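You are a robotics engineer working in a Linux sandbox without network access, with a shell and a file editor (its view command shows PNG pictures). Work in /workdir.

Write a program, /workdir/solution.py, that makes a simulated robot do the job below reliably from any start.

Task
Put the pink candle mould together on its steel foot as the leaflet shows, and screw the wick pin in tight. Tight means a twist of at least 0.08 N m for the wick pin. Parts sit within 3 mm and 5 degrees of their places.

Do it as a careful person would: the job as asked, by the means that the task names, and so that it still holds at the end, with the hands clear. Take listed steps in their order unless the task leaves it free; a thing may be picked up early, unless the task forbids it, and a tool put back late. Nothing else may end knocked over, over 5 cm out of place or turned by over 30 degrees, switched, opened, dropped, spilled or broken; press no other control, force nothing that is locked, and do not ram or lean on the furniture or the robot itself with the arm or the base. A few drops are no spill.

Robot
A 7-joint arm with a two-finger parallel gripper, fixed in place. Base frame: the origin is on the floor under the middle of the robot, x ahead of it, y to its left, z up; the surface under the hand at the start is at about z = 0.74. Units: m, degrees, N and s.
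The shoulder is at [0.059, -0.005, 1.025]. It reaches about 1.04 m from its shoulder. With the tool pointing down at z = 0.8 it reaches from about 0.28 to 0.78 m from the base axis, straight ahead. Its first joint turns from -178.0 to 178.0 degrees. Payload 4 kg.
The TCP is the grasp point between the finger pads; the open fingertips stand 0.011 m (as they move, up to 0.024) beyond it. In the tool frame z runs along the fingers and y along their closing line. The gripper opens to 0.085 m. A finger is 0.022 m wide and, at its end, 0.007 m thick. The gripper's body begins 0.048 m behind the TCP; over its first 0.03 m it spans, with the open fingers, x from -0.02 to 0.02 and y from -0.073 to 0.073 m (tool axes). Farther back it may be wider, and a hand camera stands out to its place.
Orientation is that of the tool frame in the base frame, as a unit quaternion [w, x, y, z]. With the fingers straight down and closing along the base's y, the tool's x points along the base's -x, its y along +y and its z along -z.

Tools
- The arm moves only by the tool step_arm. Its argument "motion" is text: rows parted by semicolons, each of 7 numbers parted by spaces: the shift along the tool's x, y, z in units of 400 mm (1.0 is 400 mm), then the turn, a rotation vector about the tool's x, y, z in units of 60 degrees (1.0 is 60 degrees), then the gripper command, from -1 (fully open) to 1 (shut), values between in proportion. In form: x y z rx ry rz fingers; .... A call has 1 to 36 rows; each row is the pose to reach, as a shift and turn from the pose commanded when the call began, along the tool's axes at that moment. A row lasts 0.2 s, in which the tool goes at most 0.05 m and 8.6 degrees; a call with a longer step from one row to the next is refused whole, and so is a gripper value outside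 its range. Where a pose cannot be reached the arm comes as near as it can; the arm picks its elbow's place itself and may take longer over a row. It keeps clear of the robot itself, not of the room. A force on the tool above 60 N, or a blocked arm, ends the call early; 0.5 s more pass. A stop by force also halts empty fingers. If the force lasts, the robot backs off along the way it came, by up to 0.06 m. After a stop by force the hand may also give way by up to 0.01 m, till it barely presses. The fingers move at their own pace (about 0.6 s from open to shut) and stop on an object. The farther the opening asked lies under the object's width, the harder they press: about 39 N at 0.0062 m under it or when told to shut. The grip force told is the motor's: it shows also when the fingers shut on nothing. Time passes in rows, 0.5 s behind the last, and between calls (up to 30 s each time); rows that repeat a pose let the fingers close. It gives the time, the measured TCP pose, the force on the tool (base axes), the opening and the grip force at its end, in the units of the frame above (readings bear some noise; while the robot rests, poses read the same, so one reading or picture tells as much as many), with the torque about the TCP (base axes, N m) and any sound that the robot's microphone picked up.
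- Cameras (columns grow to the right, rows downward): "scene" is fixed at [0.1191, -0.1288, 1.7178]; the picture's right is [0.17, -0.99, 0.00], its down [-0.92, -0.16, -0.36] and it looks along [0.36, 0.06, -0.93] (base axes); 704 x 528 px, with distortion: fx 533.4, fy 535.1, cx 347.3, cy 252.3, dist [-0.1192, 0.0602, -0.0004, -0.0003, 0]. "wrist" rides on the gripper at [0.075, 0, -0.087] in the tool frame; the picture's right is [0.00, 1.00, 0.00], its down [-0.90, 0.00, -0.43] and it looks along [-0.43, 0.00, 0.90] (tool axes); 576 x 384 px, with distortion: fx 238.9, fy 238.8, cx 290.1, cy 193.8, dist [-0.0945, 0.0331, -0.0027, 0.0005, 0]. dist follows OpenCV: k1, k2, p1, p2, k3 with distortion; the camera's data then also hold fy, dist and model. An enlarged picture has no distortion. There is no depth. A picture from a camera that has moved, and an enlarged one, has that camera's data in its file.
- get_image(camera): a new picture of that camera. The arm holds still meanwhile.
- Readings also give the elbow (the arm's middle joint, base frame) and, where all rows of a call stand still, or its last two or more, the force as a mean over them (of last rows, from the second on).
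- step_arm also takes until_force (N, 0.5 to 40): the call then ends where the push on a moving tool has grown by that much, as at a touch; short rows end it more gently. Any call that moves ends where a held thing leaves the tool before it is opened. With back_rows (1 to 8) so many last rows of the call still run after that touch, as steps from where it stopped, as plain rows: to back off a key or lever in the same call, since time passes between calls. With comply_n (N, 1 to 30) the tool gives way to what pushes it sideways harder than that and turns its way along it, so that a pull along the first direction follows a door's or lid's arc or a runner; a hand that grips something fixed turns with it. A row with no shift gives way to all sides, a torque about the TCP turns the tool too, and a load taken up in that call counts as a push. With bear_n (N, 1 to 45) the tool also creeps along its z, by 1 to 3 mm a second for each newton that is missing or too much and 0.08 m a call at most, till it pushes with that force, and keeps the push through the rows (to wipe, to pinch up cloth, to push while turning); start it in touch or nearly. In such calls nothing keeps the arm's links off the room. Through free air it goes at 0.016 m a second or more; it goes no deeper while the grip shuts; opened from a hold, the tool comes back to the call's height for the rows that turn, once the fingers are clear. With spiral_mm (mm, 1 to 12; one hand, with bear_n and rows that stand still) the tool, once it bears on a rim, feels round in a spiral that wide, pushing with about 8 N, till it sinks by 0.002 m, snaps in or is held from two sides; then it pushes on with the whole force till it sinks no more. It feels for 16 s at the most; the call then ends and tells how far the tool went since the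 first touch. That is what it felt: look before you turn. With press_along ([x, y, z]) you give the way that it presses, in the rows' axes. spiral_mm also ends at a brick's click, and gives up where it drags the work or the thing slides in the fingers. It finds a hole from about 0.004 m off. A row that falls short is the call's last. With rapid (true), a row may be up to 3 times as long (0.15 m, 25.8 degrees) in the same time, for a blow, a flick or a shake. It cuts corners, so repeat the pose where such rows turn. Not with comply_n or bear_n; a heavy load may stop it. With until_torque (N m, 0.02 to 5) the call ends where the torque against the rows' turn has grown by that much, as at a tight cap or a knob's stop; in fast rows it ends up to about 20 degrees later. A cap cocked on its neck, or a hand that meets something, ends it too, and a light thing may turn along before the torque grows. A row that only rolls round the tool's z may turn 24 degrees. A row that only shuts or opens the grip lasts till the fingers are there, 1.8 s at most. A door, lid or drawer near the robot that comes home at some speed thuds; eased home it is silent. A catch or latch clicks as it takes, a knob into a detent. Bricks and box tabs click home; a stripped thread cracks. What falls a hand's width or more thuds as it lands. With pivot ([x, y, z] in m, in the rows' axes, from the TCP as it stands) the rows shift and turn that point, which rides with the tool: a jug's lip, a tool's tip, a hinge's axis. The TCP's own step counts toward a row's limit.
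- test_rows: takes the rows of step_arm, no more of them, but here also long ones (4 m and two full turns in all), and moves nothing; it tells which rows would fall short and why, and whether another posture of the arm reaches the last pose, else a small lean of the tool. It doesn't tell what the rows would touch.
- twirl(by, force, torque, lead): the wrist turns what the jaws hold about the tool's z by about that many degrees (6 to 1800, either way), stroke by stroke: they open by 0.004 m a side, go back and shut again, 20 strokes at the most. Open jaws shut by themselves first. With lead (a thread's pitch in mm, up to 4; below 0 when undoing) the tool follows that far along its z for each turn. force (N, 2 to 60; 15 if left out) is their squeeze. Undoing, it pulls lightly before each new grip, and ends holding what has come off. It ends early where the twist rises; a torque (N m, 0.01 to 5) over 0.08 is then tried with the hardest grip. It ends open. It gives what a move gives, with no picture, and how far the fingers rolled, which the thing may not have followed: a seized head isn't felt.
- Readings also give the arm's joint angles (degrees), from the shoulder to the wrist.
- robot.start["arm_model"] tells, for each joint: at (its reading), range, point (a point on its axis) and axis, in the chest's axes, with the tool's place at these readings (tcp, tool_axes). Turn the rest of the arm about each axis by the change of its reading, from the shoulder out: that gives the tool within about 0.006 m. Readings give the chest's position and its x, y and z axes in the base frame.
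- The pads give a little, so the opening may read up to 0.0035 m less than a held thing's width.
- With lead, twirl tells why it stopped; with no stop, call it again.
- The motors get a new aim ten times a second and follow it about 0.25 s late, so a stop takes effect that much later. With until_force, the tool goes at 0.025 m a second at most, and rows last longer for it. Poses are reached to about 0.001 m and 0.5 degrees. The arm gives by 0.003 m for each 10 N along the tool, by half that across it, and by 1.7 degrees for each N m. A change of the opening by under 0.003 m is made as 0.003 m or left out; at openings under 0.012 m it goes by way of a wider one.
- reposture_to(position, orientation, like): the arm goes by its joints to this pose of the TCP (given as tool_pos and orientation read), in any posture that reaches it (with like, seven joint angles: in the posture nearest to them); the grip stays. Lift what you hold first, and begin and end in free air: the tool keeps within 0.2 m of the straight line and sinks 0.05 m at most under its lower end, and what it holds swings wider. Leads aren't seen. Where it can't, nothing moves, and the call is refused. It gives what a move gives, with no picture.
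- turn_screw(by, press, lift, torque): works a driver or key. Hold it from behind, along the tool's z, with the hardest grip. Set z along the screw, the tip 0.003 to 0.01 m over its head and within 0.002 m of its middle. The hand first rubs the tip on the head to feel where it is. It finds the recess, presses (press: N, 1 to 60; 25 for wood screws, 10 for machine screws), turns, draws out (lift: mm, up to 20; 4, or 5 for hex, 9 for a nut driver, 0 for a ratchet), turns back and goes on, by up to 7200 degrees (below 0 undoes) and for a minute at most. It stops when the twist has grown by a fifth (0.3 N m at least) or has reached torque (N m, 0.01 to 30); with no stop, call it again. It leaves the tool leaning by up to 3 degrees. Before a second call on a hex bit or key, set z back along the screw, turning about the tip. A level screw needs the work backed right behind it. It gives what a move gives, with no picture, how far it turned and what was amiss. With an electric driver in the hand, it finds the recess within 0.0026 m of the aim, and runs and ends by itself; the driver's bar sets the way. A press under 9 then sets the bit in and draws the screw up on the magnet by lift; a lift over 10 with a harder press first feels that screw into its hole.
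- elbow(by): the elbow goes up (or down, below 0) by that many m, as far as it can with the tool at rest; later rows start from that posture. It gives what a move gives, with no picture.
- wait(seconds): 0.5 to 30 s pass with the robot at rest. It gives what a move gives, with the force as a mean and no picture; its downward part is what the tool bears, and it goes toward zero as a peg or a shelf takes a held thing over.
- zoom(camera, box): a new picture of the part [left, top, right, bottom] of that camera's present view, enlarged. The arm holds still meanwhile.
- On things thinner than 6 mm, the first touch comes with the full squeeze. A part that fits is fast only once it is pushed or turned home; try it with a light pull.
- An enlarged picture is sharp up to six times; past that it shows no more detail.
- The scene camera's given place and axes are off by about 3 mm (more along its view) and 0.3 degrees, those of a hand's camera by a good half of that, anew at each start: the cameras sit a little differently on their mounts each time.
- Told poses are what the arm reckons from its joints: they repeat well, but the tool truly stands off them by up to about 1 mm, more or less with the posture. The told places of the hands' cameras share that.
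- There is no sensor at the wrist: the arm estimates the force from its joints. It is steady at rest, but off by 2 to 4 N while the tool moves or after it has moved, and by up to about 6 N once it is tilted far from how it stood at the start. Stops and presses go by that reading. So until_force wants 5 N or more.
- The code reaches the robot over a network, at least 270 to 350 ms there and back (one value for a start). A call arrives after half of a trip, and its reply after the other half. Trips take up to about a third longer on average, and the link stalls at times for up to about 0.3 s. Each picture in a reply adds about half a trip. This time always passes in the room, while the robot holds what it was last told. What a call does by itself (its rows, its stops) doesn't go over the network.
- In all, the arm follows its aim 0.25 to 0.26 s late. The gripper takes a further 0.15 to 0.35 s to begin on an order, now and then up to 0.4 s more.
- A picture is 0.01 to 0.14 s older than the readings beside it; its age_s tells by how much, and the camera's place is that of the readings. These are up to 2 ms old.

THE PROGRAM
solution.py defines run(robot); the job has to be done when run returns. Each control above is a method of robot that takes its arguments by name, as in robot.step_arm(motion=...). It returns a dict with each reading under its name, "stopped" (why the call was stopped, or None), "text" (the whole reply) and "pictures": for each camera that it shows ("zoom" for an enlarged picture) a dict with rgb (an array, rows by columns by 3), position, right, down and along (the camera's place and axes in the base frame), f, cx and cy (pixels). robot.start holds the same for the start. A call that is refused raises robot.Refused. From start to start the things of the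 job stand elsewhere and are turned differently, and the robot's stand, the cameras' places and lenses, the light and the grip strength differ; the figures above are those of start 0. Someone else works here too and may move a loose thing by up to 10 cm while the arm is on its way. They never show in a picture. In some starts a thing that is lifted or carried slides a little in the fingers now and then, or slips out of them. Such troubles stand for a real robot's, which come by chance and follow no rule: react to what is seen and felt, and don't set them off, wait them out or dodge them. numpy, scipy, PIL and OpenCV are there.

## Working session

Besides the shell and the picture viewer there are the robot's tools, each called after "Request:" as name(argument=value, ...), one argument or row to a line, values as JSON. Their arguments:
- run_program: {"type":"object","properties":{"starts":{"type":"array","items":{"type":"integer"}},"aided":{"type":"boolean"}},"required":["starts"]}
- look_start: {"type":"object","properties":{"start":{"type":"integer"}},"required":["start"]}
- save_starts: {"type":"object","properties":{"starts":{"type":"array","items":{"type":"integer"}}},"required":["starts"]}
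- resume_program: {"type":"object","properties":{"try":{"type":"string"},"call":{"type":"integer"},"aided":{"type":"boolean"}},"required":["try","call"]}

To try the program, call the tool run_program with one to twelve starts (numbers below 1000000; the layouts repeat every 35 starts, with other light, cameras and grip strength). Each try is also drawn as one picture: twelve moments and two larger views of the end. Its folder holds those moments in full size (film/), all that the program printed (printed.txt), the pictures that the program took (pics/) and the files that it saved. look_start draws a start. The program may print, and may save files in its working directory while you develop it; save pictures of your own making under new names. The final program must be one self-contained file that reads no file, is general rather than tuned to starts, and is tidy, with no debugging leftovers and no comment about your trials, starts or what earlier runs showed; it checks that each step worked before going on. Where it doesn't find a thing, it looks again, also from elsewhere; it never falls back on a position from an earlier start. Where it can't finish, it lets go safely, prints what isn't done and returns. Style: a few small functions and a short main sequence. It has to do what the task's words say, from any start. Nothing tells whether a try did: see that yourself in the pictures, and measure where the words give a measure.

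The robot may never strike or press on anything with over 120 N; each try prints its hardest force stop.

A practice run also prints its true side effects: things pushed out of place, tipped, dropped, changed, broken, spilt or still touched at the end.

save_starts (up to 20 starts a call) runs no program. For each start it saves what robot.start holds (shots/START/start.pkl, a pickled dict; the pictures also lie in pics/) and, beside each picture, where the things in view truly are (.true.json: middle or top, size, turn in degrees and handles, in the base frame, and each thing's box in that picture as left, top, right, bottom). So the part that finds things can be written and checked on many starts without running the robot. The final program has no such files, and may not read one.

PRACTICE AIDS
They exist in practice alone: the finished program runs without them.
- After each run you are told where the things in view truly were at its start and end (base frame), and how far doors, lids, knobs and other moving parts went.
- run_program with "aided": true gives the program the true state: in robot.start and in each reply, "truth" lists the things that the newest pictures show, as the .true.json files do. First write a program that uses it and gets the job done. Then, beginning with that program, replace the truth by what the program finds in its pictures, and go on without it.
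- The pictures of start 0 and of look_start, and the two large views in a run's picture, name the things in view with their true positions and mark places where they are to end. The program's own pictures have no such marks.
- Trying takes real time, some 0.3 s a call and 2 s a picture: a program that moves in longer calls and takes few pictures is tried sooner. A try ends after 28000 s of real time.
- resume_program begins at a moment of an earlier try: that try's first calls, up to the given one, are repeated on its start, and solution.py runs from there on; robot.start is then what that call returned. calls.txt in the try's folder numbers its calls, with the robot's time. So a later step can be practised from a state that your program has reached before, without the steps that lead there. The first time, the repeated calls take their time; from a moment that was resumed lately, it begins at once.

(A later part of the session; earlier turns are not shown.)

```bash
cd /workdir; sed -n 1,420p src/b_arm.py
```

```text
# ---------------------------------------------------------------- the arm

TABLE = 740
DOWN = pose(roll=180)                                     # fingers down, camera toward +x
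LOOKING = DOWN @ pose(pitch=25)                           # the camera looks straight down
MOUNT = pose(75.1, 0, -87.7, pitch=-25.5) @ pose(yaw=90)  # the wrist camera as told, in the tool frame
SHOULDER, WRIST, REACH = np.array([60, 0, 1025]), (0, 0, -309.5), 722
OPEN = 85.2


class Setback(Exception):
    """A step did not work out, but may at another try."""


class Impasse(Exception):
    """The job cannot be finished."""


def lean(T):
    """The angle between a tool's z and straight down."""
    return np.degrees(np.arccos(np.clip(-T[2, 2], -1, 1)))


def bearing(T):
    return np.degrees(np.arctan2(T[1, 3], T[0, 3] - SHOULDER[0]))


def wrist_roll(T):
    """About where the last joint stands at that tool pose."""
    return (np.degrees(np.arctan2(T[0, 1], -T[1, 1])) - bearing(T) + 180) % 360 - 180


def stretch(T):
    return norm(apply(T, WRIST) - SHOULDER)


def within_reach(T):
    """The same place, with the hand leaning toward the robot as far as the arm's length asks."""
    frame = pose(*T[:3, 3], yaw=bearing(T))
    for angle in range(45):
        leaning = frame @ pose(pitch=-angle) @ inv(frame) @ T
        if stretch(leaning) <= REACH:
            break
    return leaning


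def route(start, goal, step):
    """Poses on the straight way to the goal, turning the way round that the wrist can."""
    turn = wrist_roll(goal) + bearing(goal) - wrist_roll(start) - bearing(start)
    shift = goal[:3, 3] - start[:3, 3]
    facing = pose(*-start[:3, 3]) @ start
    tilt = to_vector(inv(pose(*goal[:3, 3], yaw=turn) @ facing) @ goal)
    n = 1 + int(max(norm(shift) / step, (abs(turn) + norm(tilt)) / 6))
    return [pose(*start[:3, 3] + k * shift, yaw=k * turn) @ facing @ from_vector(k * tilt) for k in np.arange(1, n + 1) / n]


class Arm:
    """tool: the TCP's pose. load: the part that is held. grasp: the tool's pose in that part's frame."""

    def __init__(self, robot):
        self.robot, self.lens = robot, robot.start["pictures"]["wrist"]
        self.opening, self.load, self.grasp = OPEN, None, None
        self.correction, self.calibrated = np.eye(4), False
        self.read(robot.start)

    def read(self, reply, aim=None):
        """Take over a reply. Unless the move was stopped, its aim is exacter than the reading."""
        self.width = 1000 * reply["grip_width"]
        self.tool = pose(*1000 * np.array(reply["tool_pos"]))
        self.tool[:3, :3] = Rotation.from_quat(np.roll(reply["orientation"], -1)).as_matrix()
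        if aim is not None and not reply["stopped"] and norm(to_vector(inv(aim) @ self.tool)) < 2:
            self.tool = aim
        if self.load and (self.width < self.opening + 4 or "left the tool" in (reply["stopped"] or "")):
            part, self.load = self.load, None
            part.last = self.tool @ inv(self.grasp)
            raise Setback(f"the {part.name} slipped out of the fingers")
        return not reply["stopped"]

    def rows(self, poses):
        rows = [np.r_[to_vector(inv(self.tool) @ T) / np.repeat((400, 60), 3), 1 - 2 * self.opening / OPEN] for T in poses]
        return "; ".join(" ".join(f"{v:.6f}" for v in row) for row in rows)

    def move(self, *goals, step=30, guard=None):
        """Go straight from goal to goal, step mm a row. False if that was stopped, as by a force of guard N."""
        poses = [T for a, b in zip((self.tool,) + goals, goals) for T in route(a, b, step)]
        for first in range(0, len(poses), 28):
            leg = poses[first:first + 28]
            if not self.read(self.robot.step_arm(motion=self.rows(leg), **({"until_force": guard} if guard else {})), leg[-1]):
                return False
        return True

    def can_follow(self, *goals):
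        poses = []
        for a, b in zip((self.tool,) + goals, goals):
            poses += [within_reach(T) for T in route(a, b, 50)[4:-1:5]] + [b]
        return "would fall short" not in self.robot.test_rows(motion=self.rows(poses))

    def grip(self, opening):
        self.opening = min(opening, OPEN)
        self.move(self.tool)

    def fingers(self):
        return Shape(solids=hand(round(self.width)).at(self.tool).solids[:7])

    def look(self, points, margin, blockers=Shape()):
        """An enlarged picture of these points. It also tells the tool's pose most exactly."""
        p = apply(inv(self.tool @ MOUNT), points)
        p[:, 2] = np.maximum(p[:, 2], 30)
        p = np.vstack([p + (margin, margin, 0), p - (margin, margin, 0)])
        K = np.array([[self.lens["f"], 0, self.lens["cx"]], [0, self.lens["fy"], self.lens["cy"]], [0, 0, 1]])
        pixels = cv2.projectPoints(p, np.zeros(3), np.zeros(3), K, np.array(self.lens["dist"]))[0][:, 0]
        size = np.array(self.lens["rgb"].shape[1::-1])
        low = np.clip(pixels.min(0), 0, size - 40)
        box = np.r_[low, np.clip(pixels.max(0), low + 40, size)].astype(int)
        data = self.robot.zoom(camera="wrist", box=box.tolist())["pictures"]["zoom"]
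        camera = pose(*1000 * np.array(data["position"]))
        camera[:3, :3] = Rotation.from_matrix(np.c_[data["right"], data["down"], data["along"]]).as_matrix()
        self.tool = camera @ inv(MOUNT)
        return Picture(data, camera @ self.correction, blockers + self.fingers())

    def calibrate(self):
        """Find how the camera truly sits on the hand, from the open finger pads."""
        picture = self.look(apply(self.tool, OPEN_PADS.points), 8)
        picture.blockers = Shape()
        guesses = [self.tool @ pose(*shift) for shift in itertools.product((-3, 0, 3), repeat=3)]
        pads, share = best(refine([picture], OPEN_PADS, T, (5, 5, 5, 0.01, 0.01, 0.01)) for T in guesses)
        if share > 0.6:
            self.correction, self.calibrated = inv(self.tool @ MOUNT) @ self.tool @ inv(pads) @ picture.camera, True


# ---------------------------------------------------------------- the things

RESTING = (20, 20, 0.3, 0.1, 0.1, 20)   # the freedom of a thing that stands on the table
SEEN = 0.38                             # the share of its edges that a thing must show


class Thing:
    """Something on the table. ring: the colour, height, and inner and outer radius of the ring
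    that it shows from above. period: the turn after which it looks the same.
    pose is None while it is not known; last is then where it was last."""

    def __init__(self, name, shape, colour=None, ring=None, period=180):
        self.name, self.shape, self.colour, self.ring, self.period = name, shape, colour, ring, period
        self.pose = self.last = None

    def lose(self):
        self.pose, self.last = None, self.pose

    def turned(self, T):
        middle = pose(*self.shape.points.mean(0)[:2])
        return [T @ middle @ pose(yaw=yaw) @ inv(middle) for yaw in range(0, self.period, 6)]


class Part(Thing):
    """A piece of the mould. height: that of its seat on the foot. entry: how far above the seat
    it is still free. grips: (turn, width) of the ways to take it by its top, with the fingertips
    at height tips. pinches: (point, turn, width) of the ways to take it when it has fallen over."""
    centre, size = np.array([0, 0, 6]), 34      # what shows most of it however it lies
    tilts, overturn, nudge = range(-30, 31, 5), 90, 5
    play = (2.5, 2.5, 3.2, 3.5, 3.5, 4)         # how far off its seat it may seem

    def __init__(self, name, shape, colour, ring, height, entry, tips, grips, pinches, period=180):
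        super().__init__(name, shape, colour, ring, period)
        self.entry, self.tips, self.grips, self.pinches = entry, tips, grips, pinches
        self.seats = [pose(z=height, yaw=yaw) for yaw in range(0, 360, min(period, 180))]
        self.seat, self.failures = None, []

    def fingertips(self, yaw, tilt):
        return pose(0, 0, self.tips + 11 * abs(np.sin(np.radians(tilt))), yaw, tilt)

    def grasps(self):
        """(Tool pose in the part's frame, width, whether it can be fitted so) for each way to take it."""
        for (yaw, width), tilt in itertools.product(self.grips, self.tilts):
            yield self.fingertips(yaw, tilt) @ DOWN @ pose(z=-fingertip(width)), width, True
        for (point, yaw, width), tilt, flip in itertools.product(self.pinches, range(0, 151, 10), (0, 180)):
            yield pose(*point, yaw, tilt) @ DOWN @ pose(z=4 - fingertip(width), yaw=flip), width, False

    def lies(self):
        """The ways in which it may lie, in steps of 15 degrees."""
        for tilt in range(0, self.overturn + 1, 15):
            spins = np.linspace(0, self.period, 1 + int(self.period / 15.1 * np.sin(np.radians(tilt))), endpoint=False)
            yield from (pose(yaw=yaw, pitch=tilt) @ pose(yaw=spin) for spin in spins for yaw in range(0, 360, 15))


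class Half(Part):
    centre, size, overturn = np.array([12, 0, 42]), 40, 180

    def __init__(self):
        pinches = [((14.5, 0, 18), 0, 50), ((14.5, 0, 18), 180, 50), ((14.5, 15, 15), 90, 29), ((14.5, -15, 15), 270, 29)]
        super().__init__("mould half", HALF, "pink", ("pink", 46, 0, 26), 16, 21, 72, [(0, 35), (180, 35)], pinches, 360)

    def fingertips(self, yaw, tilt):
        """The pads must stay clear of the other half."""
        return pose(1.5 + 11 / np.cos(np.radians(tilt))) @ super().fingertips(yaw, tilt)


class Band(Part):
    def __init__(self, colour, a, b, height):
        grips = [(0, 2 * b), (180, 2 * b), (90, 2 * a), (270, 2 * a)]
        super().__init__(colour + " band", band_shape(a, b), colour, (colour, 8, b - 4, a + 5), height, 112 - height,
                         2.5, grips, [(self.centre, yaw, width) for yaw, width in grips])


class Funnel(Part):
    centre, size, overturn = np.array([0, 0, 14]), 28, 180

    def __init__(self):
        super().__init__("funnel", FUNNEL, "steel", ("steel rim", 28, 22, 28), 100, 12, 12,
                         [(yaw, 54) for yaw in range(0, 360, 45)], [((0, 0, 15), yaw, 54) for yaw in range(0, 360, 90)])


class Pin(Part):
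    centre, size, tilts, nudge = np.array([0, 0, 133]), 13, range(-10, 56, 5), 1.2
    play = (8, 8, 4.5, 5, 5, 16)

    def __init__(self):
        super().__init__("wick pin", PIN, "black", None, 21, 89, 121,
                         [(yaw, 25) for yaw in range(0, 360, 30)], [(self.centre, 0, 25), (self.centre, 180, 25)], 30)

    def lies(self):
        return [pose(yaw=yaw, pitch=tilt) for tilt in (0, 7, 15, 30, 45, 60, 75, 90, 105, 120) for yaw in range(0, 360, 3)]


class Bench:
    """What is known of the things on the table."""

    def __init__(self):
        self.foot = Thing("foot", FOOT, "brass", ("brass", 30, 0, 11))
        self.stand = Thing("pin stand", STAND, "wood", ("wood", 45, 0, 46), period=90)
        self.leaflet, self.pin = Thing("leaflet", LEAFLET), Pin()
        self.parts = [Half(), Half(), Band("blue", 31, 27, 46), Band("yellow", 28.5, 24.5, 66),
                      Band("red", 26, 22, 86), Funnel(), self.pin]
        self.first_view, self.places = None, []

    def fitted(self):
        return [part for part in self.parts if part.seat is not None]

    def loose(self):
        return [part for part in self.parts if part.seat is None]

    def things(self):
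        return [self.foot, self.stand, self.leaflet] + self.loose()

    def free_seats(self, part):
        taken = [heading(twin.seat) for twin in self.fitted() if twin.shape is part.shape and twin is not part]
        return [seat for seat in part.seats if heading(seat) not in taken]

    def set_seat(self, part, seat):
        part.seat = seat
        self.foot.shape = sum((part.shape.at(part.seat) for part in self.fitted()), FOOT)

    def others(self, *left_out):
        return sum((thing.shape.at(thing.pose) for thing in self.things() if thing.pose is not None and thing not in left_out), Shape())

    def outside(self, points):
        """How far these points lie outside the stretch of table where the job's things stood."""
        return norm(points[..., :2] - np.clip(points[..., :2], np.min(self.places, 0), np.max(self.places, 0)), axis=-1)

    def free_spot(self, part):
        """A roomy place on the table, not far from the part."""
        grid = np.mgrid[-300:301:10, -300:301:10].reshape(2, -1).T + self.foot.pose[:2, 3]
        room = cdist(grid, self.others(part).points[::3, :2]).min(1)
        return grid[np.argmax(np.minimum(room, 90) - 0.15 * norm(grid - part.pose[:2, 3], axis=1) - 3 * self.outside(grid))]

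    def relief(self, least):
        """A map of how high things stand within 12 mm of each place."""
        heights, points = np.full((600, 600), TABLE + least, np.float32), self.others().points
        np.maximum.at(heights, cells(points), points[:, 2])
        return cv2.dilate(heights, cv2.getStructuringElement(cv2.MORPH_ELLIPSE, (7, 7)))


def cells(points):
    return tuple(np.clip(points[..., k] / 4 + 300.5, 0, 599).astype(int) for k in (0, 1))


def stands(T):
    """Whether a pose is upright on the table, within the errors of measurement."""
    return abs(T[2, 3] - TABLE) < 4 and lean(T @ DOWN) < 4


def levelled(T):
    return pose(*T[:2, 3], TABLE, heading(T))


# ---------------------------------------------------------------- getting about

def bent_way(poses, body, relief, bulge):
    """The TCP's places when the way bulges sideways, each as low as the body can pass over the relief."""
    k = np.linspace(0, 1, len(poses))[:, None]
    places = poses[:, :3, 3] + 4 * k * (1 - k) * (*bulge, 0)
    points = body @ poses[:, :3, :3].transpose(0, 2, 1) + places[:, None]
    places[:, 2] += (relief[cells(points)] + 15 - points[..., 2]).max(1)
    places[:, 2] = (places[:, 2] - 1.5 * np.maximum(0, cdist(places[:, :2], places[:, :2]) - 8)).max(1)
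    return places


def travel(arm, bench, goal):
    """Go to the goal, or to above it. The empty hand goes over everything; a part is carried
    low and round tall things, so that it cannot fall far."""
    start, body = arm.tool, hand(round(arm.width)).points[::2]
    poses = [start] + route(start, goal, np.clip(norm(goal[:3, 3] - start[:3, 3]) / 16, 1, 12) if arm.load else 30)
    poses = np.array([within_reach(T) for T in poses])
    if arm.load:
        body = np.vstack([body, apply(inv(arm.grasp), arm.load.shape.points)])
        relief = bench.relief(100 * any(thing.pose is None and thing is not arm.load for thing in bench.things()))
        ways = [bent_way(poses, body, relief, bulge) for bulge in itertools.product(range(-120, 121, 20), repeat=2)]
        places = min(ways, key=lambda way: 30 * bench.outside(way).sum() + norm(np.diff(way, axis=0, prepend=[start[:3, 3]]), axis=1)
                     @ (way[:, 2] - min(start[2, 3], goal[2, 3]) + 30))
    else:
        places = bent_way(poses, body, bench.relief(150), (0, 0))
    keep_up = [0, -1] if arm.load else slice(None)
    places[keep_up, 2] = np.maximum(places[keep_up, 2], poses[keep_up, 2, 3])
    poses[:, :3, 3] = places
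    if not arm.move(*map(within_reach, poses), step=15 if arm.load else 40):
        raise Setback("the arm was stopped on its way")


# ---------------------------------------------------------------- finding things

def search(arm, bench, thing, overview):
    """The pose of a thing that stands upright: look closely at each likely spot of the overview."""
    if thing is bench.pin:
        return None if bench.stand.pose is None else raised(bench.stand.pose, 9.5)
    if thing is bench.leaflet:
        guesses = [pose(*bench.foot.pose[:2, 3] + (150, y), TABLE, yaw) for y in (-80, 0, 80) for yaw in range(-16, 17, 2)]
        found, share = locate(overview, LEAFLET, guesses, 80, RESTING)
        return found if share > 0.3 else None
    if thing is bench.foot and thing.last is not None:
        found, share = locate(overview, thing.shape, [thing.last @ pose(yaw=yaw) for yaw in range(-60, 61, 3)], 120, RESTING)
        return found if share > SEEN else None
    colour, z, inner, outer = thing.ring
    centre = (600, -100) if thing is bench.foot else bench.foot.pose[:2, 3]
    twins = [part.pose[:2, 3] for part in bench.parts if part.shape is thing.shape and part.pose is not None]
    for x, y in spots(overview, overview.mask(colour), TABLE + z, inner, outer, centre):
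        if all(norm(twin - (x, y)) > 35 for twin in twins):
            guesses = thing.turned(pose(x, y, TABLE) @ pose(*-thing.shape.points.mean(0)[:2]))
            picture = arm.look(apply(guesses[0], thing.shape.points), 35, bench.others())
            found, share = locate(picture, thing.shape, guesses, 24, RESTING, thing.colour)
            if share > SEEN and all(norm(twin - found[:2, 3]) > 5 for twin in twins):
                bench.places.append(found[:2, 3])
                return found
    return None


def likely_places(bench, part, overview):
    """Where the centre of a lost part may be: where the table has changed, or on the mould. Nearest first."""
    overview.heeded[:] = 1
    for thing in [bench.stand] + bench.parts:
        if thing.pose is not None and (thing.shape is part.shape or part.colour in ("steel", "black")):
            overview.ignore(apply(thing.pose, thing.shape.points))
    mask = overview.mask(part.colour) * overview.changes(bench.first_view, TABLE)
    places = [np.array([x, y, TABLE + 26]) for x, y in spots(overview, mask, TABLE + 20, 0, part.size, bench.foot.pose[:2, 3])]
    places += [apply(raised(bench.foot.pose @ bench.free_seats(part)[0], z), part.centre) for z in range(15, min(part.entry + 20, 70), 45)]
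    if part is bench.pin and bench.stand.pose is not None:
        places.append(apply(raised(bench.stand.pose, 9.5), part.centre))
    last = apply(part.last, part.centre)
    if not any(norm(place - last) < 20 for place in places) and last[2] < TABLE + 80:
        places.append(np.r_[last[:2], TABLE + 26])
    return sorted(places, key=lambda place: norm(place[:2] - last[:2]))


def fits_on_seats(pictures, bench, part):
    return [refine(pictures, part.shape, bench.foot.pose @ seat, (1, 1, 1, 1, 1, 1), part.colour) for seat in bench.free_seats(part)[:2]]


def hunt(arm, bench, part, overview):
    """The pose of a lost part, which may lie any way up: look at each likely place from two sides."""
    fits, centred = [], pose(*-part.centre)
    for place in likely_places(bench, part, overview):
        pictures = []
        for side in (110, -110):
            travel(arm, bench, pose(max(380, place[0] - 60), place[1] + side, place[2] + 290) @ LOOKING)
            pictures.append(arm.look([place], 150 if part is bench.pin else 85, bench.others()))
            for twin in bench.parts:
                if twin.shape is part.shape and twin.pose is not None:
                    pictures[-1].ignore(apply(twin.pose, twin.shape.points))
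        guesses = [pose(*place) @ lie for lie in part.lies()]
        found, share = locate_tumbled(pictures, part.shape.at(centred), guesses, part.nudge, part.colour)
        fits += [(found @ centred, share)] + fits_on_seats(pictures, bench, part)
        if best(fits)[1] > 0.52:
            break
    found, share = best(fits)
    return None if share < 0.4 else levelled(found) if stands(found) else found


def check_known(bench, overview):
    """Give up the pose of each standing thing, and of each half that no band holds yet, that is no longer there."""
    def is_there(thing):
        overview.blockers = bench.others(thing)
        found, share = refine([overview], thing.shape, thing.pose, RESTING, thing.colour)
        return share > 0.25 and norm(found[:3, 3] - thing.pose[:3, 3]) < 6

    for thing in bench.things():
        if thing.pose is not None and thing is not bench.leaflet and stands(thing.pose) and not is_there(thing):
            thing.lose()
    for half in bench.fitted() if bench.foot.pose is not None and len(bench.fitted()) <= 2 else []:
        seat = half.seat
        bench.set_seat(half, None)
        if is_there(half):
            bench.set_seat(half, seat)
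        else:
            half.lose()
    overview.blockers = Shape()


def survey(arm, bench):
    """Check from above where everything is; look from elsewhere too until the next part is found."""
    for n, (x, y, z) in enumerate([(400, -80, 1230), (470, -230, 1200), (470, 60, 1200), (560, -80, 1200)]):
        travel(arm, bench, pose(x, y, z) @ LOOKING)
        if arm.opening < OPEN:
            arm.grip(OPEN)
        if not arm.calibrated:
            arm.calibrate()
        overview = arm.look(apply(pose(x + 260, y, TABLE), rectangle(300, 400, 0)), 0)
        bench.first_view = bench.first_view or overview
        if n == 0:
            check_known(bench, overview)
        for thing in bench.things():
```

```bash
cd /workdir; sed -n 421,900p src/b_arm.py
```

```text
            if thing.pose is None and (thing is bench.foot or bench.foot.pose is not None) and (thing.last is None or thing not in bench.parts):
                thing.pose = search(arm, bench, thing, overview)
        if bench.foot.pose is None:
            continue
        for part in bench.fitted():
            part.pose = bench.foot.pose @ part.seat
        for part in bench.loose():
            if part.pose is None and part.last is not None:
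                part.pose = hunt(arm, bench, part, overview)
        if all(part.pose is not None for part in bench.loose()[:1]):
            return
    raise Impasse(f"the {'foot' if bench.foot.pose is None else bench.loose()[0].name} is not to be seen")


def sight_foot(arm, bench, shape, radius):
    """A picture of the foot and of a shape at or above it; the foot's pose is taken from it."""
    foot = bench.foot
    picture = arm.look(np.vstack([shape.points, apply(foot.pose, foot.shape.points)]), 8, bench.others(foot) + shape)
    found, share = locate(picture, foot.shape, [foot.pose], radius - 1, (radius, radius, 0.1, 0.01, 0.01, radius / 2))
    if share < 0.3:
        raise Setback("the foot is not where it was")
    foot.pose = levelled(found)
    return picture


def inspect(arm, bench, part):
    """Measure the part from close by, and note whether it sits on its seat. Returns its turn since it was last seen."""
    before, shape = part.pose, part.shape.at(part.pose)
    bench.set_seat(part, None)
    on_mould = norm(before[:2, 3] - bench.foot.pose[:2, 3]) < 10
    picture = sight_foot(arm, bench, shape, 2.5) if on_mould else arm.look(shape.points, 14)
    picture.blockers = bench.others(part) + arm.fingers()
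    guesses = part.turned(before) if part.shape is FUNNEL and not on_mould else [before]
    freedom = RESTING if stands(before) else (3, 3, 3, 3, 3, 0.01 if part is bench.pin else 3)
    found, share = locate(picture, part.shape, guesses, 3 if on_mould else 10, freedom, part.colour)
    if on_mould:
        found, share = best([(found, share - 0.03)] + fits_on_seats([picture], bench, part))
    if share < SEEN:
        part.lose()
        raise Setback(f"the {part.name} is not where it was")
    part.pose = found @ pose(yaw=180) if part.period == 180 and found[:3, 0] @ before[:3, 0] < 0 else found
    for seat in bench.free_seats(part):
        if (abs(to_vector(inv(bench.foot.pose @ seat) @ found)) < part.play).all():
            bench.set_seat(part, seat)
    return norm(to_vector(inv(before) @ part.pose)[3:])


# ---------------------------------------------------------------- choosing a grasp

def strain(T, rise):
    """How awkward a tool pose is that must also be held some way higher."""
    beyond = max(stretch(T), stretch(raised(T, rise))) - REACH
    return lean(T) + lean(T) ** 2 / 60 + 0.04 * abs(wrist_roll(T)) + 2 * max(0, abs(wrist_roll(T)) - 150) + 10 * max(0, beyond)


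def crowding(bench, tool, width, obstacles):
    """A cost for the hand coming close to the obstacles, the table or the wall behind it, at that pose and on its way there."""
    points = apply(inv(tool), obstacles.points)
    points = points[(abs(points[:, :2]) < 110).all(1) & (points[:, 2] < 40)]
    gap = hand(width).clearance(np.vstack([points + (0, 0, back) for back in (0, 20, 45)] + [(0, 0, 999)]))
    floor = apply(tool, hand(width).points)[:, 2].min() - TABLE
    behind = apply(tool, WRIST)[0] - bench.foot.pose[0, 3] - 160
    return 3 * max(0, 6 - gap) + 60 * max(0, 1 - min(gap, floor)) + 3 * max(0, behind)


def resting_places(bench, part, grasp, width, spot):
    """(Cost, pose) for each way to set the part down at the spot: upright, or else on its side."""
    lies = [] if part is bench.pin else [(100, np.eye(4))]
    for cost, lie in lies + [(420, pose(pitch=90) @ pose(yaw=spin)) for spin in range(0, 360, 90)]:
        if lean(lie @ grasp) < 56:
            points = apply(lie, part.shape.points)
            drop = max(0, points[:, 2].min() + 4 - apply(lie @ grasp, hand(width).points)[:, 2].min())
            lying = pose(*-(points.min(0) + points.max(0))[:2] / 2, TABLE - 1 + drop - points[:, 2].min()) @ lie
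            for yaw in range(0, 360, 30):
                T = pose(*spot, yaw=yaw) @ lying
                yield cost + 4 * drop + 30 * T[0, 2], T


def plan(arm, bench, part):
    """How to take the part and where to: (grasp, width, seat, None), or (grasp, width, None, a pose
    on the table) where it has to be set down better first."""
    obstacles, spot, options = bench.others(part), bench.free_spot(part), []
    for grasp, width, fits in part.grasps():
        tool = part.pose @ grasp
        if lean(tool) < 56:
            cost = (strain(tool, 65 if part is bench.pin else 20) + crowding(bench, tool, width + 14, obstacles + part.shape.at(part.pose))
                    + 0.3 * width + 10 * (part.shape is HALF and grasp[0, 0] < 0)
                    + 50 * sum(norm(to_vector(inv(failure) @ tool)) < 25 for failure in part.failures))
            targets = [(0, seat, bench.foot.pose @ seat) for seat in bench.free_seats(part) if fits]
            targets += [(extra, None, T) for extra, T in resting_places(bench, part, grasp, width, spot)]
            options += [(cost + extra + strain(T @ grasp, 20 if seat is None else part.entry), grasp, width, seat, T) for extra, seat, T in targets]
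    options = sorted(options, key=lambda option: option[0])[:300]
    options.sort(key=lambda option: option[0] + crowding(bench, option[4] @ option[1], option[2] + 8, obstacles))
    for _, grasp, width, seat, T in options[:60]:
        if arm.can_follow(within_reach(part.pose @ grasp @ pose(z=-45)), part.pose @ grasp, T @ grasp):
            return grasp, width, seat, T
    part.lose()
    raise Setback(f"there is no way to take the {part.name}")


# ---------------------------------------------------------------- handling a part

def pick(arm, part, grasp, width):
    """Close in on the part and grip it."""
    tool = part.pose @ grasp
    arm.move(within_reach(tool @ pose(z=-45)))
    arm.move(tool, step=5, guard=8)
    arrived = norm(arm.tool[:3, 3] - tool[:3, 3]) < 4
    if arrived:
        arm.grip(width - 10)
    if not arrived or not -4 < arm.width - width < 2.5:
        part.failures.append(tool)
        part.lose()
        raise Setback(f"the fingers missed the {part.name}")
    arm.load, arm.grasp = part, grasp
    part.lose()


def release(arm, back):
    """Open the fingers a little and draw them back."""
    arm.load = None
    arm.grip(max(arm.opening, arm.width) + 12)
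    arm.move(within_reach(arm.tool @ pose(z=-back)), step=10)


def put_down(arm, bench, T):
    travel(arm, bench, T @ arm.grasp)
    arm.move(T @ arm.grasp, step=3, guard=8)
    arm.load.last = T
    release(arm, 45)


def measure(arm, bench, radius):
    """See the held part and the mould in one picture, and correct the grasp by it."""
    part = arm.load
    picture = sight_foot(arm, bench, part.shape.at(arm.tool @ inv(arm.grasp)), radius)
    picture.blockers = bench.others() + arm.fingers()
    guesses = [arm.tool @ pose(z=12) @ pose(pitch=pitch) @ pose(z=-12) for pitch in np.arange(-12, 13, 1.5)]
    flat = isinstance(part, (Half, Band))
    freedom = (4, 0.7, 4, 0.7 if flat else 1.5, 6, 0.7 if flat else 3)
    tool, share = locate(picture, part.shape.at(inv(arm.grasp)), guesses, 8, freedom, part.colour)
    held = tool @ inv(arm.grasp)
    if isinstance(part, Funnel):        # it may roll between the pads
        held, share = best(refine([picture], FUNNEL, held @ pose(yaw=yaw), (1, 1, 1, 1, 1, 5)) for yaw in range(-18, 19, 3))
    if share < SEEN:
        raise Setback(f"the {part.name} is not to be seen in the hand")
    arm.grasp = inv(held) @ arm.tool


def set_in(arm, bench, seat):
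    """Carry the held part to the mould, line it up by sight and lower it onto its seat."""
    part, foot = arm.load, bench.foot

    def above(height, beside):
        """The tool's pose for that; a half comes in from beside, clear of the other one."""
        return raised(foot.pose @ seat @ pose(beside * isinstance(part, Half)) @ arm.grasp, height)

    travel(arm, bench, above(part.entry, 20))
    measure(arm, bench, 6)
    for guard in (10, 13, 16):
        over = above(part.entry, 4)
        arm.move(within_reach(raised(over, max(0, arm.tool[2, 3] - over[2, 3]))), step=8)
        arm.move(over, step=5, guard=10)
        measure(arm, bench, 1.5)
        arm.move(above(part.entry, 0.25), step=3)
        arm.move(above(0, 0.25), step=3, guard=guard)
        if arm.tool[2, 3] < above(1.5, 0)[2, 3]:
            part.pose = foot.pose @ seat
            return release(arm, part.entry + 30 if isinstance(part, Band) else 45)
        arm.move(above(part.entry, 0.25), step=5)
    raise Setback(f"the {part.name} does not go onto its seat")


def fit(arm, bench, part):
    """Bring the part onto its seat, or one step nearer to that."""
    grasp, width, seat, target = plan(arm, bench, part)
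    arm.opening = width + 14
    travel(arm, bench, part.pose @ grasp @ pose(z=-45))
    arm.move(within_reach(part.pose @ grasp @ pose(z=-45)), step=20)
    if inspect(arm, bench, part) > 15 or part.seat is not None:
        return
    pick(arm, part, grasp, width)
    if seat is None:
        return put_down(arm, bench, target)
    set_in(arm, bench, seat)
    inspect(arm, bench, part)
    if part.seat is None:
        raise Setback(f"the {part.name} does not sit right")


def screw_in(arm, bench):
    """Take the knob from straight above and turn it until it holds the torque twice running."""
    pin, facing, turned = bench.pin, pose(yaw=bearing(bench.foot.pose)) @ DOWN, 0
    arm.opening = 40
    travel(arm, bench, pose(*apply(pin.pose, (0, 0, 190))) @ facing)
    inspect(arm, bench, pin)
    if pin.seat is None or not arm.move(pose(*apply(pin.pose, (0, 0, 147))) @ facing, step=5, guard=8):
        raise Setback("the fingers do not get round the wick pin's knob")
    for _ in range(8):
        reply = arm.robot.twirl(by=1800, lead=0.7, torque=0.16)
        arm.read(reply)
        turned += reply["fingers rolled"]
        if "torque" in (reply["stopped"] or "") and reply["fingers rolled"] < 15:
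            break
    else:
        raise Impasse("the wick pin does not come tight")
    if turned < 1200:
        raise Impasse("the wick pin is tight before it is all the way down")


def let_go(arm, bench):
    """Put back what the hand holds, or else just ease the fingers."""
    if arm.load:
        put_down(arm, bench, arm.load.last)
    elif arm.width > arm.opening + 2:
        arm.grip(arm.width + 12)


def assemble(arm, bench):
    """Fit the parts in their order, going by what is seen afresh after each part and each setback."""
    for _ in range(30):
        try:
            let_go(arm, bench)
            survey(arm, bench)
            if bench.loose():
                fit(arm, bench, bench.loose()[0])
            if not bench.loose():
                return screw_in(arm, bench)
        except (Setback, arm.robot.Refused) as setback:
            print(f"Trying again: {setback}.")
    raise Impasse("there were too many setbacks")


def run(robot):
    arm, bench = Arm(robot), Bench()
    arm.calibrate()
    try:
        assemble(arm, bench)
        print("The mould is together and the wick pin is tight.")
    except Impasse as impasse:
        print(f"Stopped: {impasse}. Not done:", *[f"fitting the {part.name}," for part in bench.loose()], "tightening the wick pin.")
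        with contextlib.suppress(Setback, robot.Refused):
            let_go(arm, bench)
    arm.move(within_reach(raised(arm.tool, 80)), step=15)
```

```bash
cd /workdir; cat src/z_debug.py; cat dev/ed.py dev/lg.sh dev/ev.sh; cat dev/t1.py; cat mont.py; ls runs | tail -20
```

```text
# ======== DEV ONLY
import pickle as _pk, sys as _sys, time as _time
np.set_printoptions(precision=1,suppress=True,linewidth=200)
_S=dict(n=0,f=None,t=0,depth=0,pics=[],t0=_time.process_time())
def _log(*a):
    if _S['f'] is None: _S['f']=open('log.txt','w')
    print(f"{_S['t']:6.1f}",*a,file=_S['f'],flush=True)
def _ypr(T): return np.r_[T[:3,3],Rotation.from_matrix(T[:3,:3]).as_euler('ZYX',degrees=True)]
def _who(k):
    f=_sys._getframe(k+1)
    while f.f_code.co_name.startswith('<') or f.f_code.co_name in('best','w'): f=f.f_back
    return f.f_code.co_name
def _overlay(pic,shape,T):
    if not hasattr(pic,'dbg'): return
    P,u,n=pic.edges_of(shape,T)
    if len(P):
        e=pic.nearest_edges(u,n,max(1.5,.5*pic.scale(T[:3,3])))
        for a,o in zip(u,e): cv2.circle(pic.dbg,tuple(np.round(a*8).astype(int)),7,(0,255,0) if abs(o)<1 else (0,0,255),-1,cv2.LINE_AA,3)
    cv2.imwrite(f'v{pic.n:03d}.jpg',pic.dbg,[cv2.IMWRITE_JPEG_QUALITY,90])
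def _wrapfit(fn):
    def w(pic,shape,g,*a,**k):
        _S['depth']+=1
        try: T,s=fn(pic,shape,g,*a,**k)
        finally: _S['depth']-=1
        pics=pic if isinstance(pic,list) else [pic]; who=_who(0)
        if _S['depth']==0 and (who not in('calibrate','measure','fits_on_seats') or fn.__name__!='refine' or s>getattr(pics[0],'best'+who,0.3)):
            setattr(pics[0],'best'+who+('' if fn.__name__=='refine' else 'x'),s)
            g0=g[len(g)//2] if isinstance(g,list) else g
            _log(f'   {fn.__name__} v{pics[0].n:03d}',who,len(shape.points),a[-1] if isinstance(a[-1],str) else '',f'share {s:.2f}',_ypr(T),'d',to_vector(inv(g0)@T))
            for p in pics: _overlay(p,shape,T)
        return T,s
    return w
refine=_wrapfit(refine); locate=_wrapfit(locate); locate_tumbled=_wrapfit(locate_tumbled)
_look=Arm.look
def look(self,*a,**k):
    t0=self.tool; p=_look(self,*a,**k); _S['n']+=1; p.n=_S['n']; p.raw=(p.image[...,::-1]**2*255).astype(np.uint8); p.dbg=p.raw.copy()
    cv2.imwrite(f'v{p.n:03d}.jpg',p.dbg); _S['pics'].append(dict(n=p.n,camera=p.camera,f=p.f,centre=p.centre,tool=self.tool,width=self.width,grasp=self.grasp,state=[(t.name,t.pose,t.last,getattr(t,'seat',None)) for t in ([_S['bench'].foot,_S['bench'].stand,_S['bench'].leaflet]+_S['bench'].parts)])); _pk.dump(_S['pics'],open('pics.pkl','wb'))
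    return p
Arm.look=look
_binit=Bench.__init__
def binit(self): _binit(self); _S['bench']=self
Bench.__init__=binit
_read=Arm.read
def read(self,reply,aim=None):
    _S['t']=reply['t']
    try: r=_read(self,reply,aim)
    except Setback: _log('SLIP at',_ypr(self.tool@DOWN),_who(2),_who(3),'w',self.width,reply['stopped'],[l for l in reply['text'].split('\n') if l.startswith('heard')]); raise
    _log(_who(2),_ypr(self.tool@DOWN),'' if aim is None or self.tool is aim else ('OFF',to_vector(inv(aim)@self.tool)),'w',round(self.width,1),'F',reply['force'],'j',np.round(reply['joint angles']).astype(int),(reply['stopped'] or '')[:110],[l for l in reply['text'].split('\n') if l.startswith(('sound','heard','fingers rolled'))] or '')
    return r
Arm.read=read
_plan=plan
def plan(arm,bench,part):
    t=_time.process_time(); r=_plan(arm,bench,part)
    _log('PLAN',part.name,'at',_ypr(part.pose),'grasp',_ypr(r[0]@DOWN),r[1],'lean',round(lean(part.pose@r[0])),round(lean(r[3]@r[0])),'seat' if r[2] is not None else ('table',_ypr(r[3])),f'{_time.process_time()-t:.1f}s')
    return r
_can=Arm.can_follow
def can(self,*g):
    r=_can(self,*g)
    if not r: _log('   cannot follow',_ypr(g[1]@DOWN),_ypr(g[2]@DOWN))
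    return r
Arm.can_follow=can
_lp=likely_places
def likely_places(*a):
    r=_lp(*a); _log('   places',a[1].name,*[np.round(p) for p in r]); return r
_print=print
def print(*a,**k):
    _print(*a,**k)
    if 'file' not in k: _log('!!!',*a)
# fault injection
_FAULT=0.8
_run=run
def run(robot):
    if _FAULT:
        rng=np.random.default_rng(int(abs(robot.start['tool_pos'][0]*1e4))+_SEED); F=dict(left=None,part=None,count={})
        class R:
            def __getattr__(s,k): return getattr(robot,k)
            def step_arm(s,motion,**k):
                arm=_S.get('arm')
                if not arm or not arm.load: F['part']=None; return robot.step_arm(motion=motion,**k)
                if F['part'] is not arm.load:
                    F['part']=arm.load; c=F['count'][id(arm.load)]=F['count'].get(id(arm.load),0)+1
                    F['left']=rng.uniform(*_RANGE) if c==1 and rng.random()<_FAULT and any(w in arm.load.name for w in _WHICH) else 1e9
                rows=np.array([r.split() for r in motion.split(';')],float)
                d=np.cumsum(norm(np.diff(rows[:,:3],axis=0,prepend=np.zeros((1,3))),axis=1))*400
                if d[-1]<F['left']: F['left']-=d[-1]; return robot.step_arm(motion=motion,**k)
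                i=int(np.argmax(d>=F['left'])); F['left']=1e9; rows=rows[:i+4]; rows[i:,6]=1-2*min(OPEN,arm.opening+22)/OPEN
                r=dict(robot.step_arm(motion='; '.join(' '.join(f'{v:.6f}' for v in row) for row in rows),**k)); robot.wait(seconds=1)
                r['stopped']='INJECTED: left the tool'; arm.opening+=22
                return r
        _ai=Arm.__init__
        def ai(self,r): _ai(self,r); _S['arm']=self
        Arm.__init__=ai
        _run(R())
    else: _run(robot)
    _log('CPU',_time.process_time()-_S['t0'])
_SEED,_RANGE,_WHICH=0,(20,420),('',)
class Ed:
    def __init__(s,f): s.f='/workdir/src/'+f; s.s=open(s.f).read()
    def __call__(s,a,b):
        assert s.s.count(a)==1,(a,s.s.count(a))
        s.s=s.s.replace(a,b); open(s.f,'w').write(s.s)
A,B,Z=Ed('a_vision.py'),Ed('b_arm.py'),Ed('z_debug.py')
#!/bin/bash
# short log view: lg.sh run [from] [to]
awk -v a=${2:-0} -v b=${3:-99999} '$1>=a && $1<=b' /workdir/runs/$1/log.txt | grep -v "check_known\|is_there\|sight_foot\|calibrate" | sed 's/  */ /g; s/ F \[[^]]*\]//; s/\[ /\[/g' | cut -c1-${W:-190}
#!/bin/bash
# events of runs
for r in "$@"; do echo "== $r"; grep "SLIP\|!!!\|tumbled\|table\|cannot\|stopped in\|CPU" $r/log.txt | grep -v "the torque\|twirl" | sed 's/  */ /g; s/ F \[[^]]*\]//; s/\[ /\[/g; s/ d \[.*//; s/stopped in row [0-9]*: the held thing.*one//' | cut -c1-${W:-170}; done
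import sys,pickle,time; sys.path[:0]=['/workdir','/workdir/src']
from a_vision import *
from mont import mont
np.set_printoptions(precision=2,suppress=True,linewidth=160)
def camof(p,d=(0,0,0,0,0,0)):
    C=pose(*np.array(p['position'])*1000); C[:3,:3]=Rotation.from_matrix(np.array([p['right'],p['down'],p['along']]).T).as_matrix(); return C@from_vector(np.array(d,float))
def draw(pic,shape,T,s=2,im=None):
    if im is None: im=cv2.resize((pic.image[...,::-1]**2*255).astype(np.uint8),None,fx=s,fy=s,interpolation=cv2.INTER_CUBIC)
    P,u,n=pic.edges_of(shape,T)
    if len(P):
      e=pic.nearest_edges(u,n,max(1.5,.5*pic.scale(T[:3,3])))
      for a,o in zip(u,e): cv2.circle(im,tuple(np.round(((a+.5)*s-.5)*8).astype(int)),int(5*s),(0,255,0) if abs(o)<1 else (0,0,255),-1,cv2.LINE_AA,3)
    return im
def load(r): return pickle.load(open(f'/workdir/runs/{r}/log.pkl','rb'))
def yawof(T): return np.degrees(np.arctan2(T[1,0],T[0,0]))
MOUNT=pose(75,0,-87.7)@pose(pitch=-25.5)@pose(yaw=90)
import glob,json,os
def runpics(r):
    """n -> (Picture, record) for a dev run"""
    recs=pickle.load(open(f'/workdir/runs/{r}/pics.pkl','rb')); fs=sorted(glob.glob(f'/workdir/runs/{r}/pics/*zoom*.png'))
    def get(n):
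        q=recs[n-1]; rgb=cv2.imread(fs[n-1])[...,::-1].copy()
        return Picture(dict(rgb=rgb,f=q['f'],cx=q['centre'][0],cy=q['centre'][1]),q['camera']),q
    return get
def ypr(T): return np.r_[T[:3,3],Rotation.from_matrix(T[:3,:3]).as_euler('ZYX',degrees=True)]
def drops(name):
    for s in (0,2,6,10,12,14,15,16):
        d=pickle.load(open(f'/workdir/runs/015_start{s}/drops.pkl','rb')); g=runpics(f'015_start{s}')
        for t in d['things']:
            if name in t['name']: yield s,t,g,d
import sys, cv2, numpy as np
def mont(files,out,cols=3,w=None):
    ims=[cv2.imread(f) if isinstance(f,str) else f for f in files]
    if w: ims=[cv2.resize(i,(w,int(i.shape[0]*w/i.shape[1])),interpolation=cv2.INTER_AREA if w<i.shape[1] else cv2.INTER_CUBIC) for i in ims]
    H=max(i.shape[0] for i in ims);W=max(i.shape[1] for i in ims)
    rows=(len(ims)+cols-1)//cols
    M=np.zeros((rows*H,cols*W,3),np.uint8)
    for k,i in enumerate(ims):
        M[k//cols*H:k//cols*H+i.shape[0],k%cols*W:k%cols*W+i.shape[1]]=i
    cv2.imwrite(out,M)
if __name__=='__main__':
    mont(sys.argv[4:],sys.argv[1],int(sys.argv[2]),int(sys.argv[3]) or None)
014_start9
015_start0
015_start10
015_start12
015_start14
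015_start15
015_start16
015_start2
015_start6
016_start0
017_start5
018_start1
018_start11
018_start3
018_start4
018_start9
019_start0
019_start13
019_start2
019_start7
```

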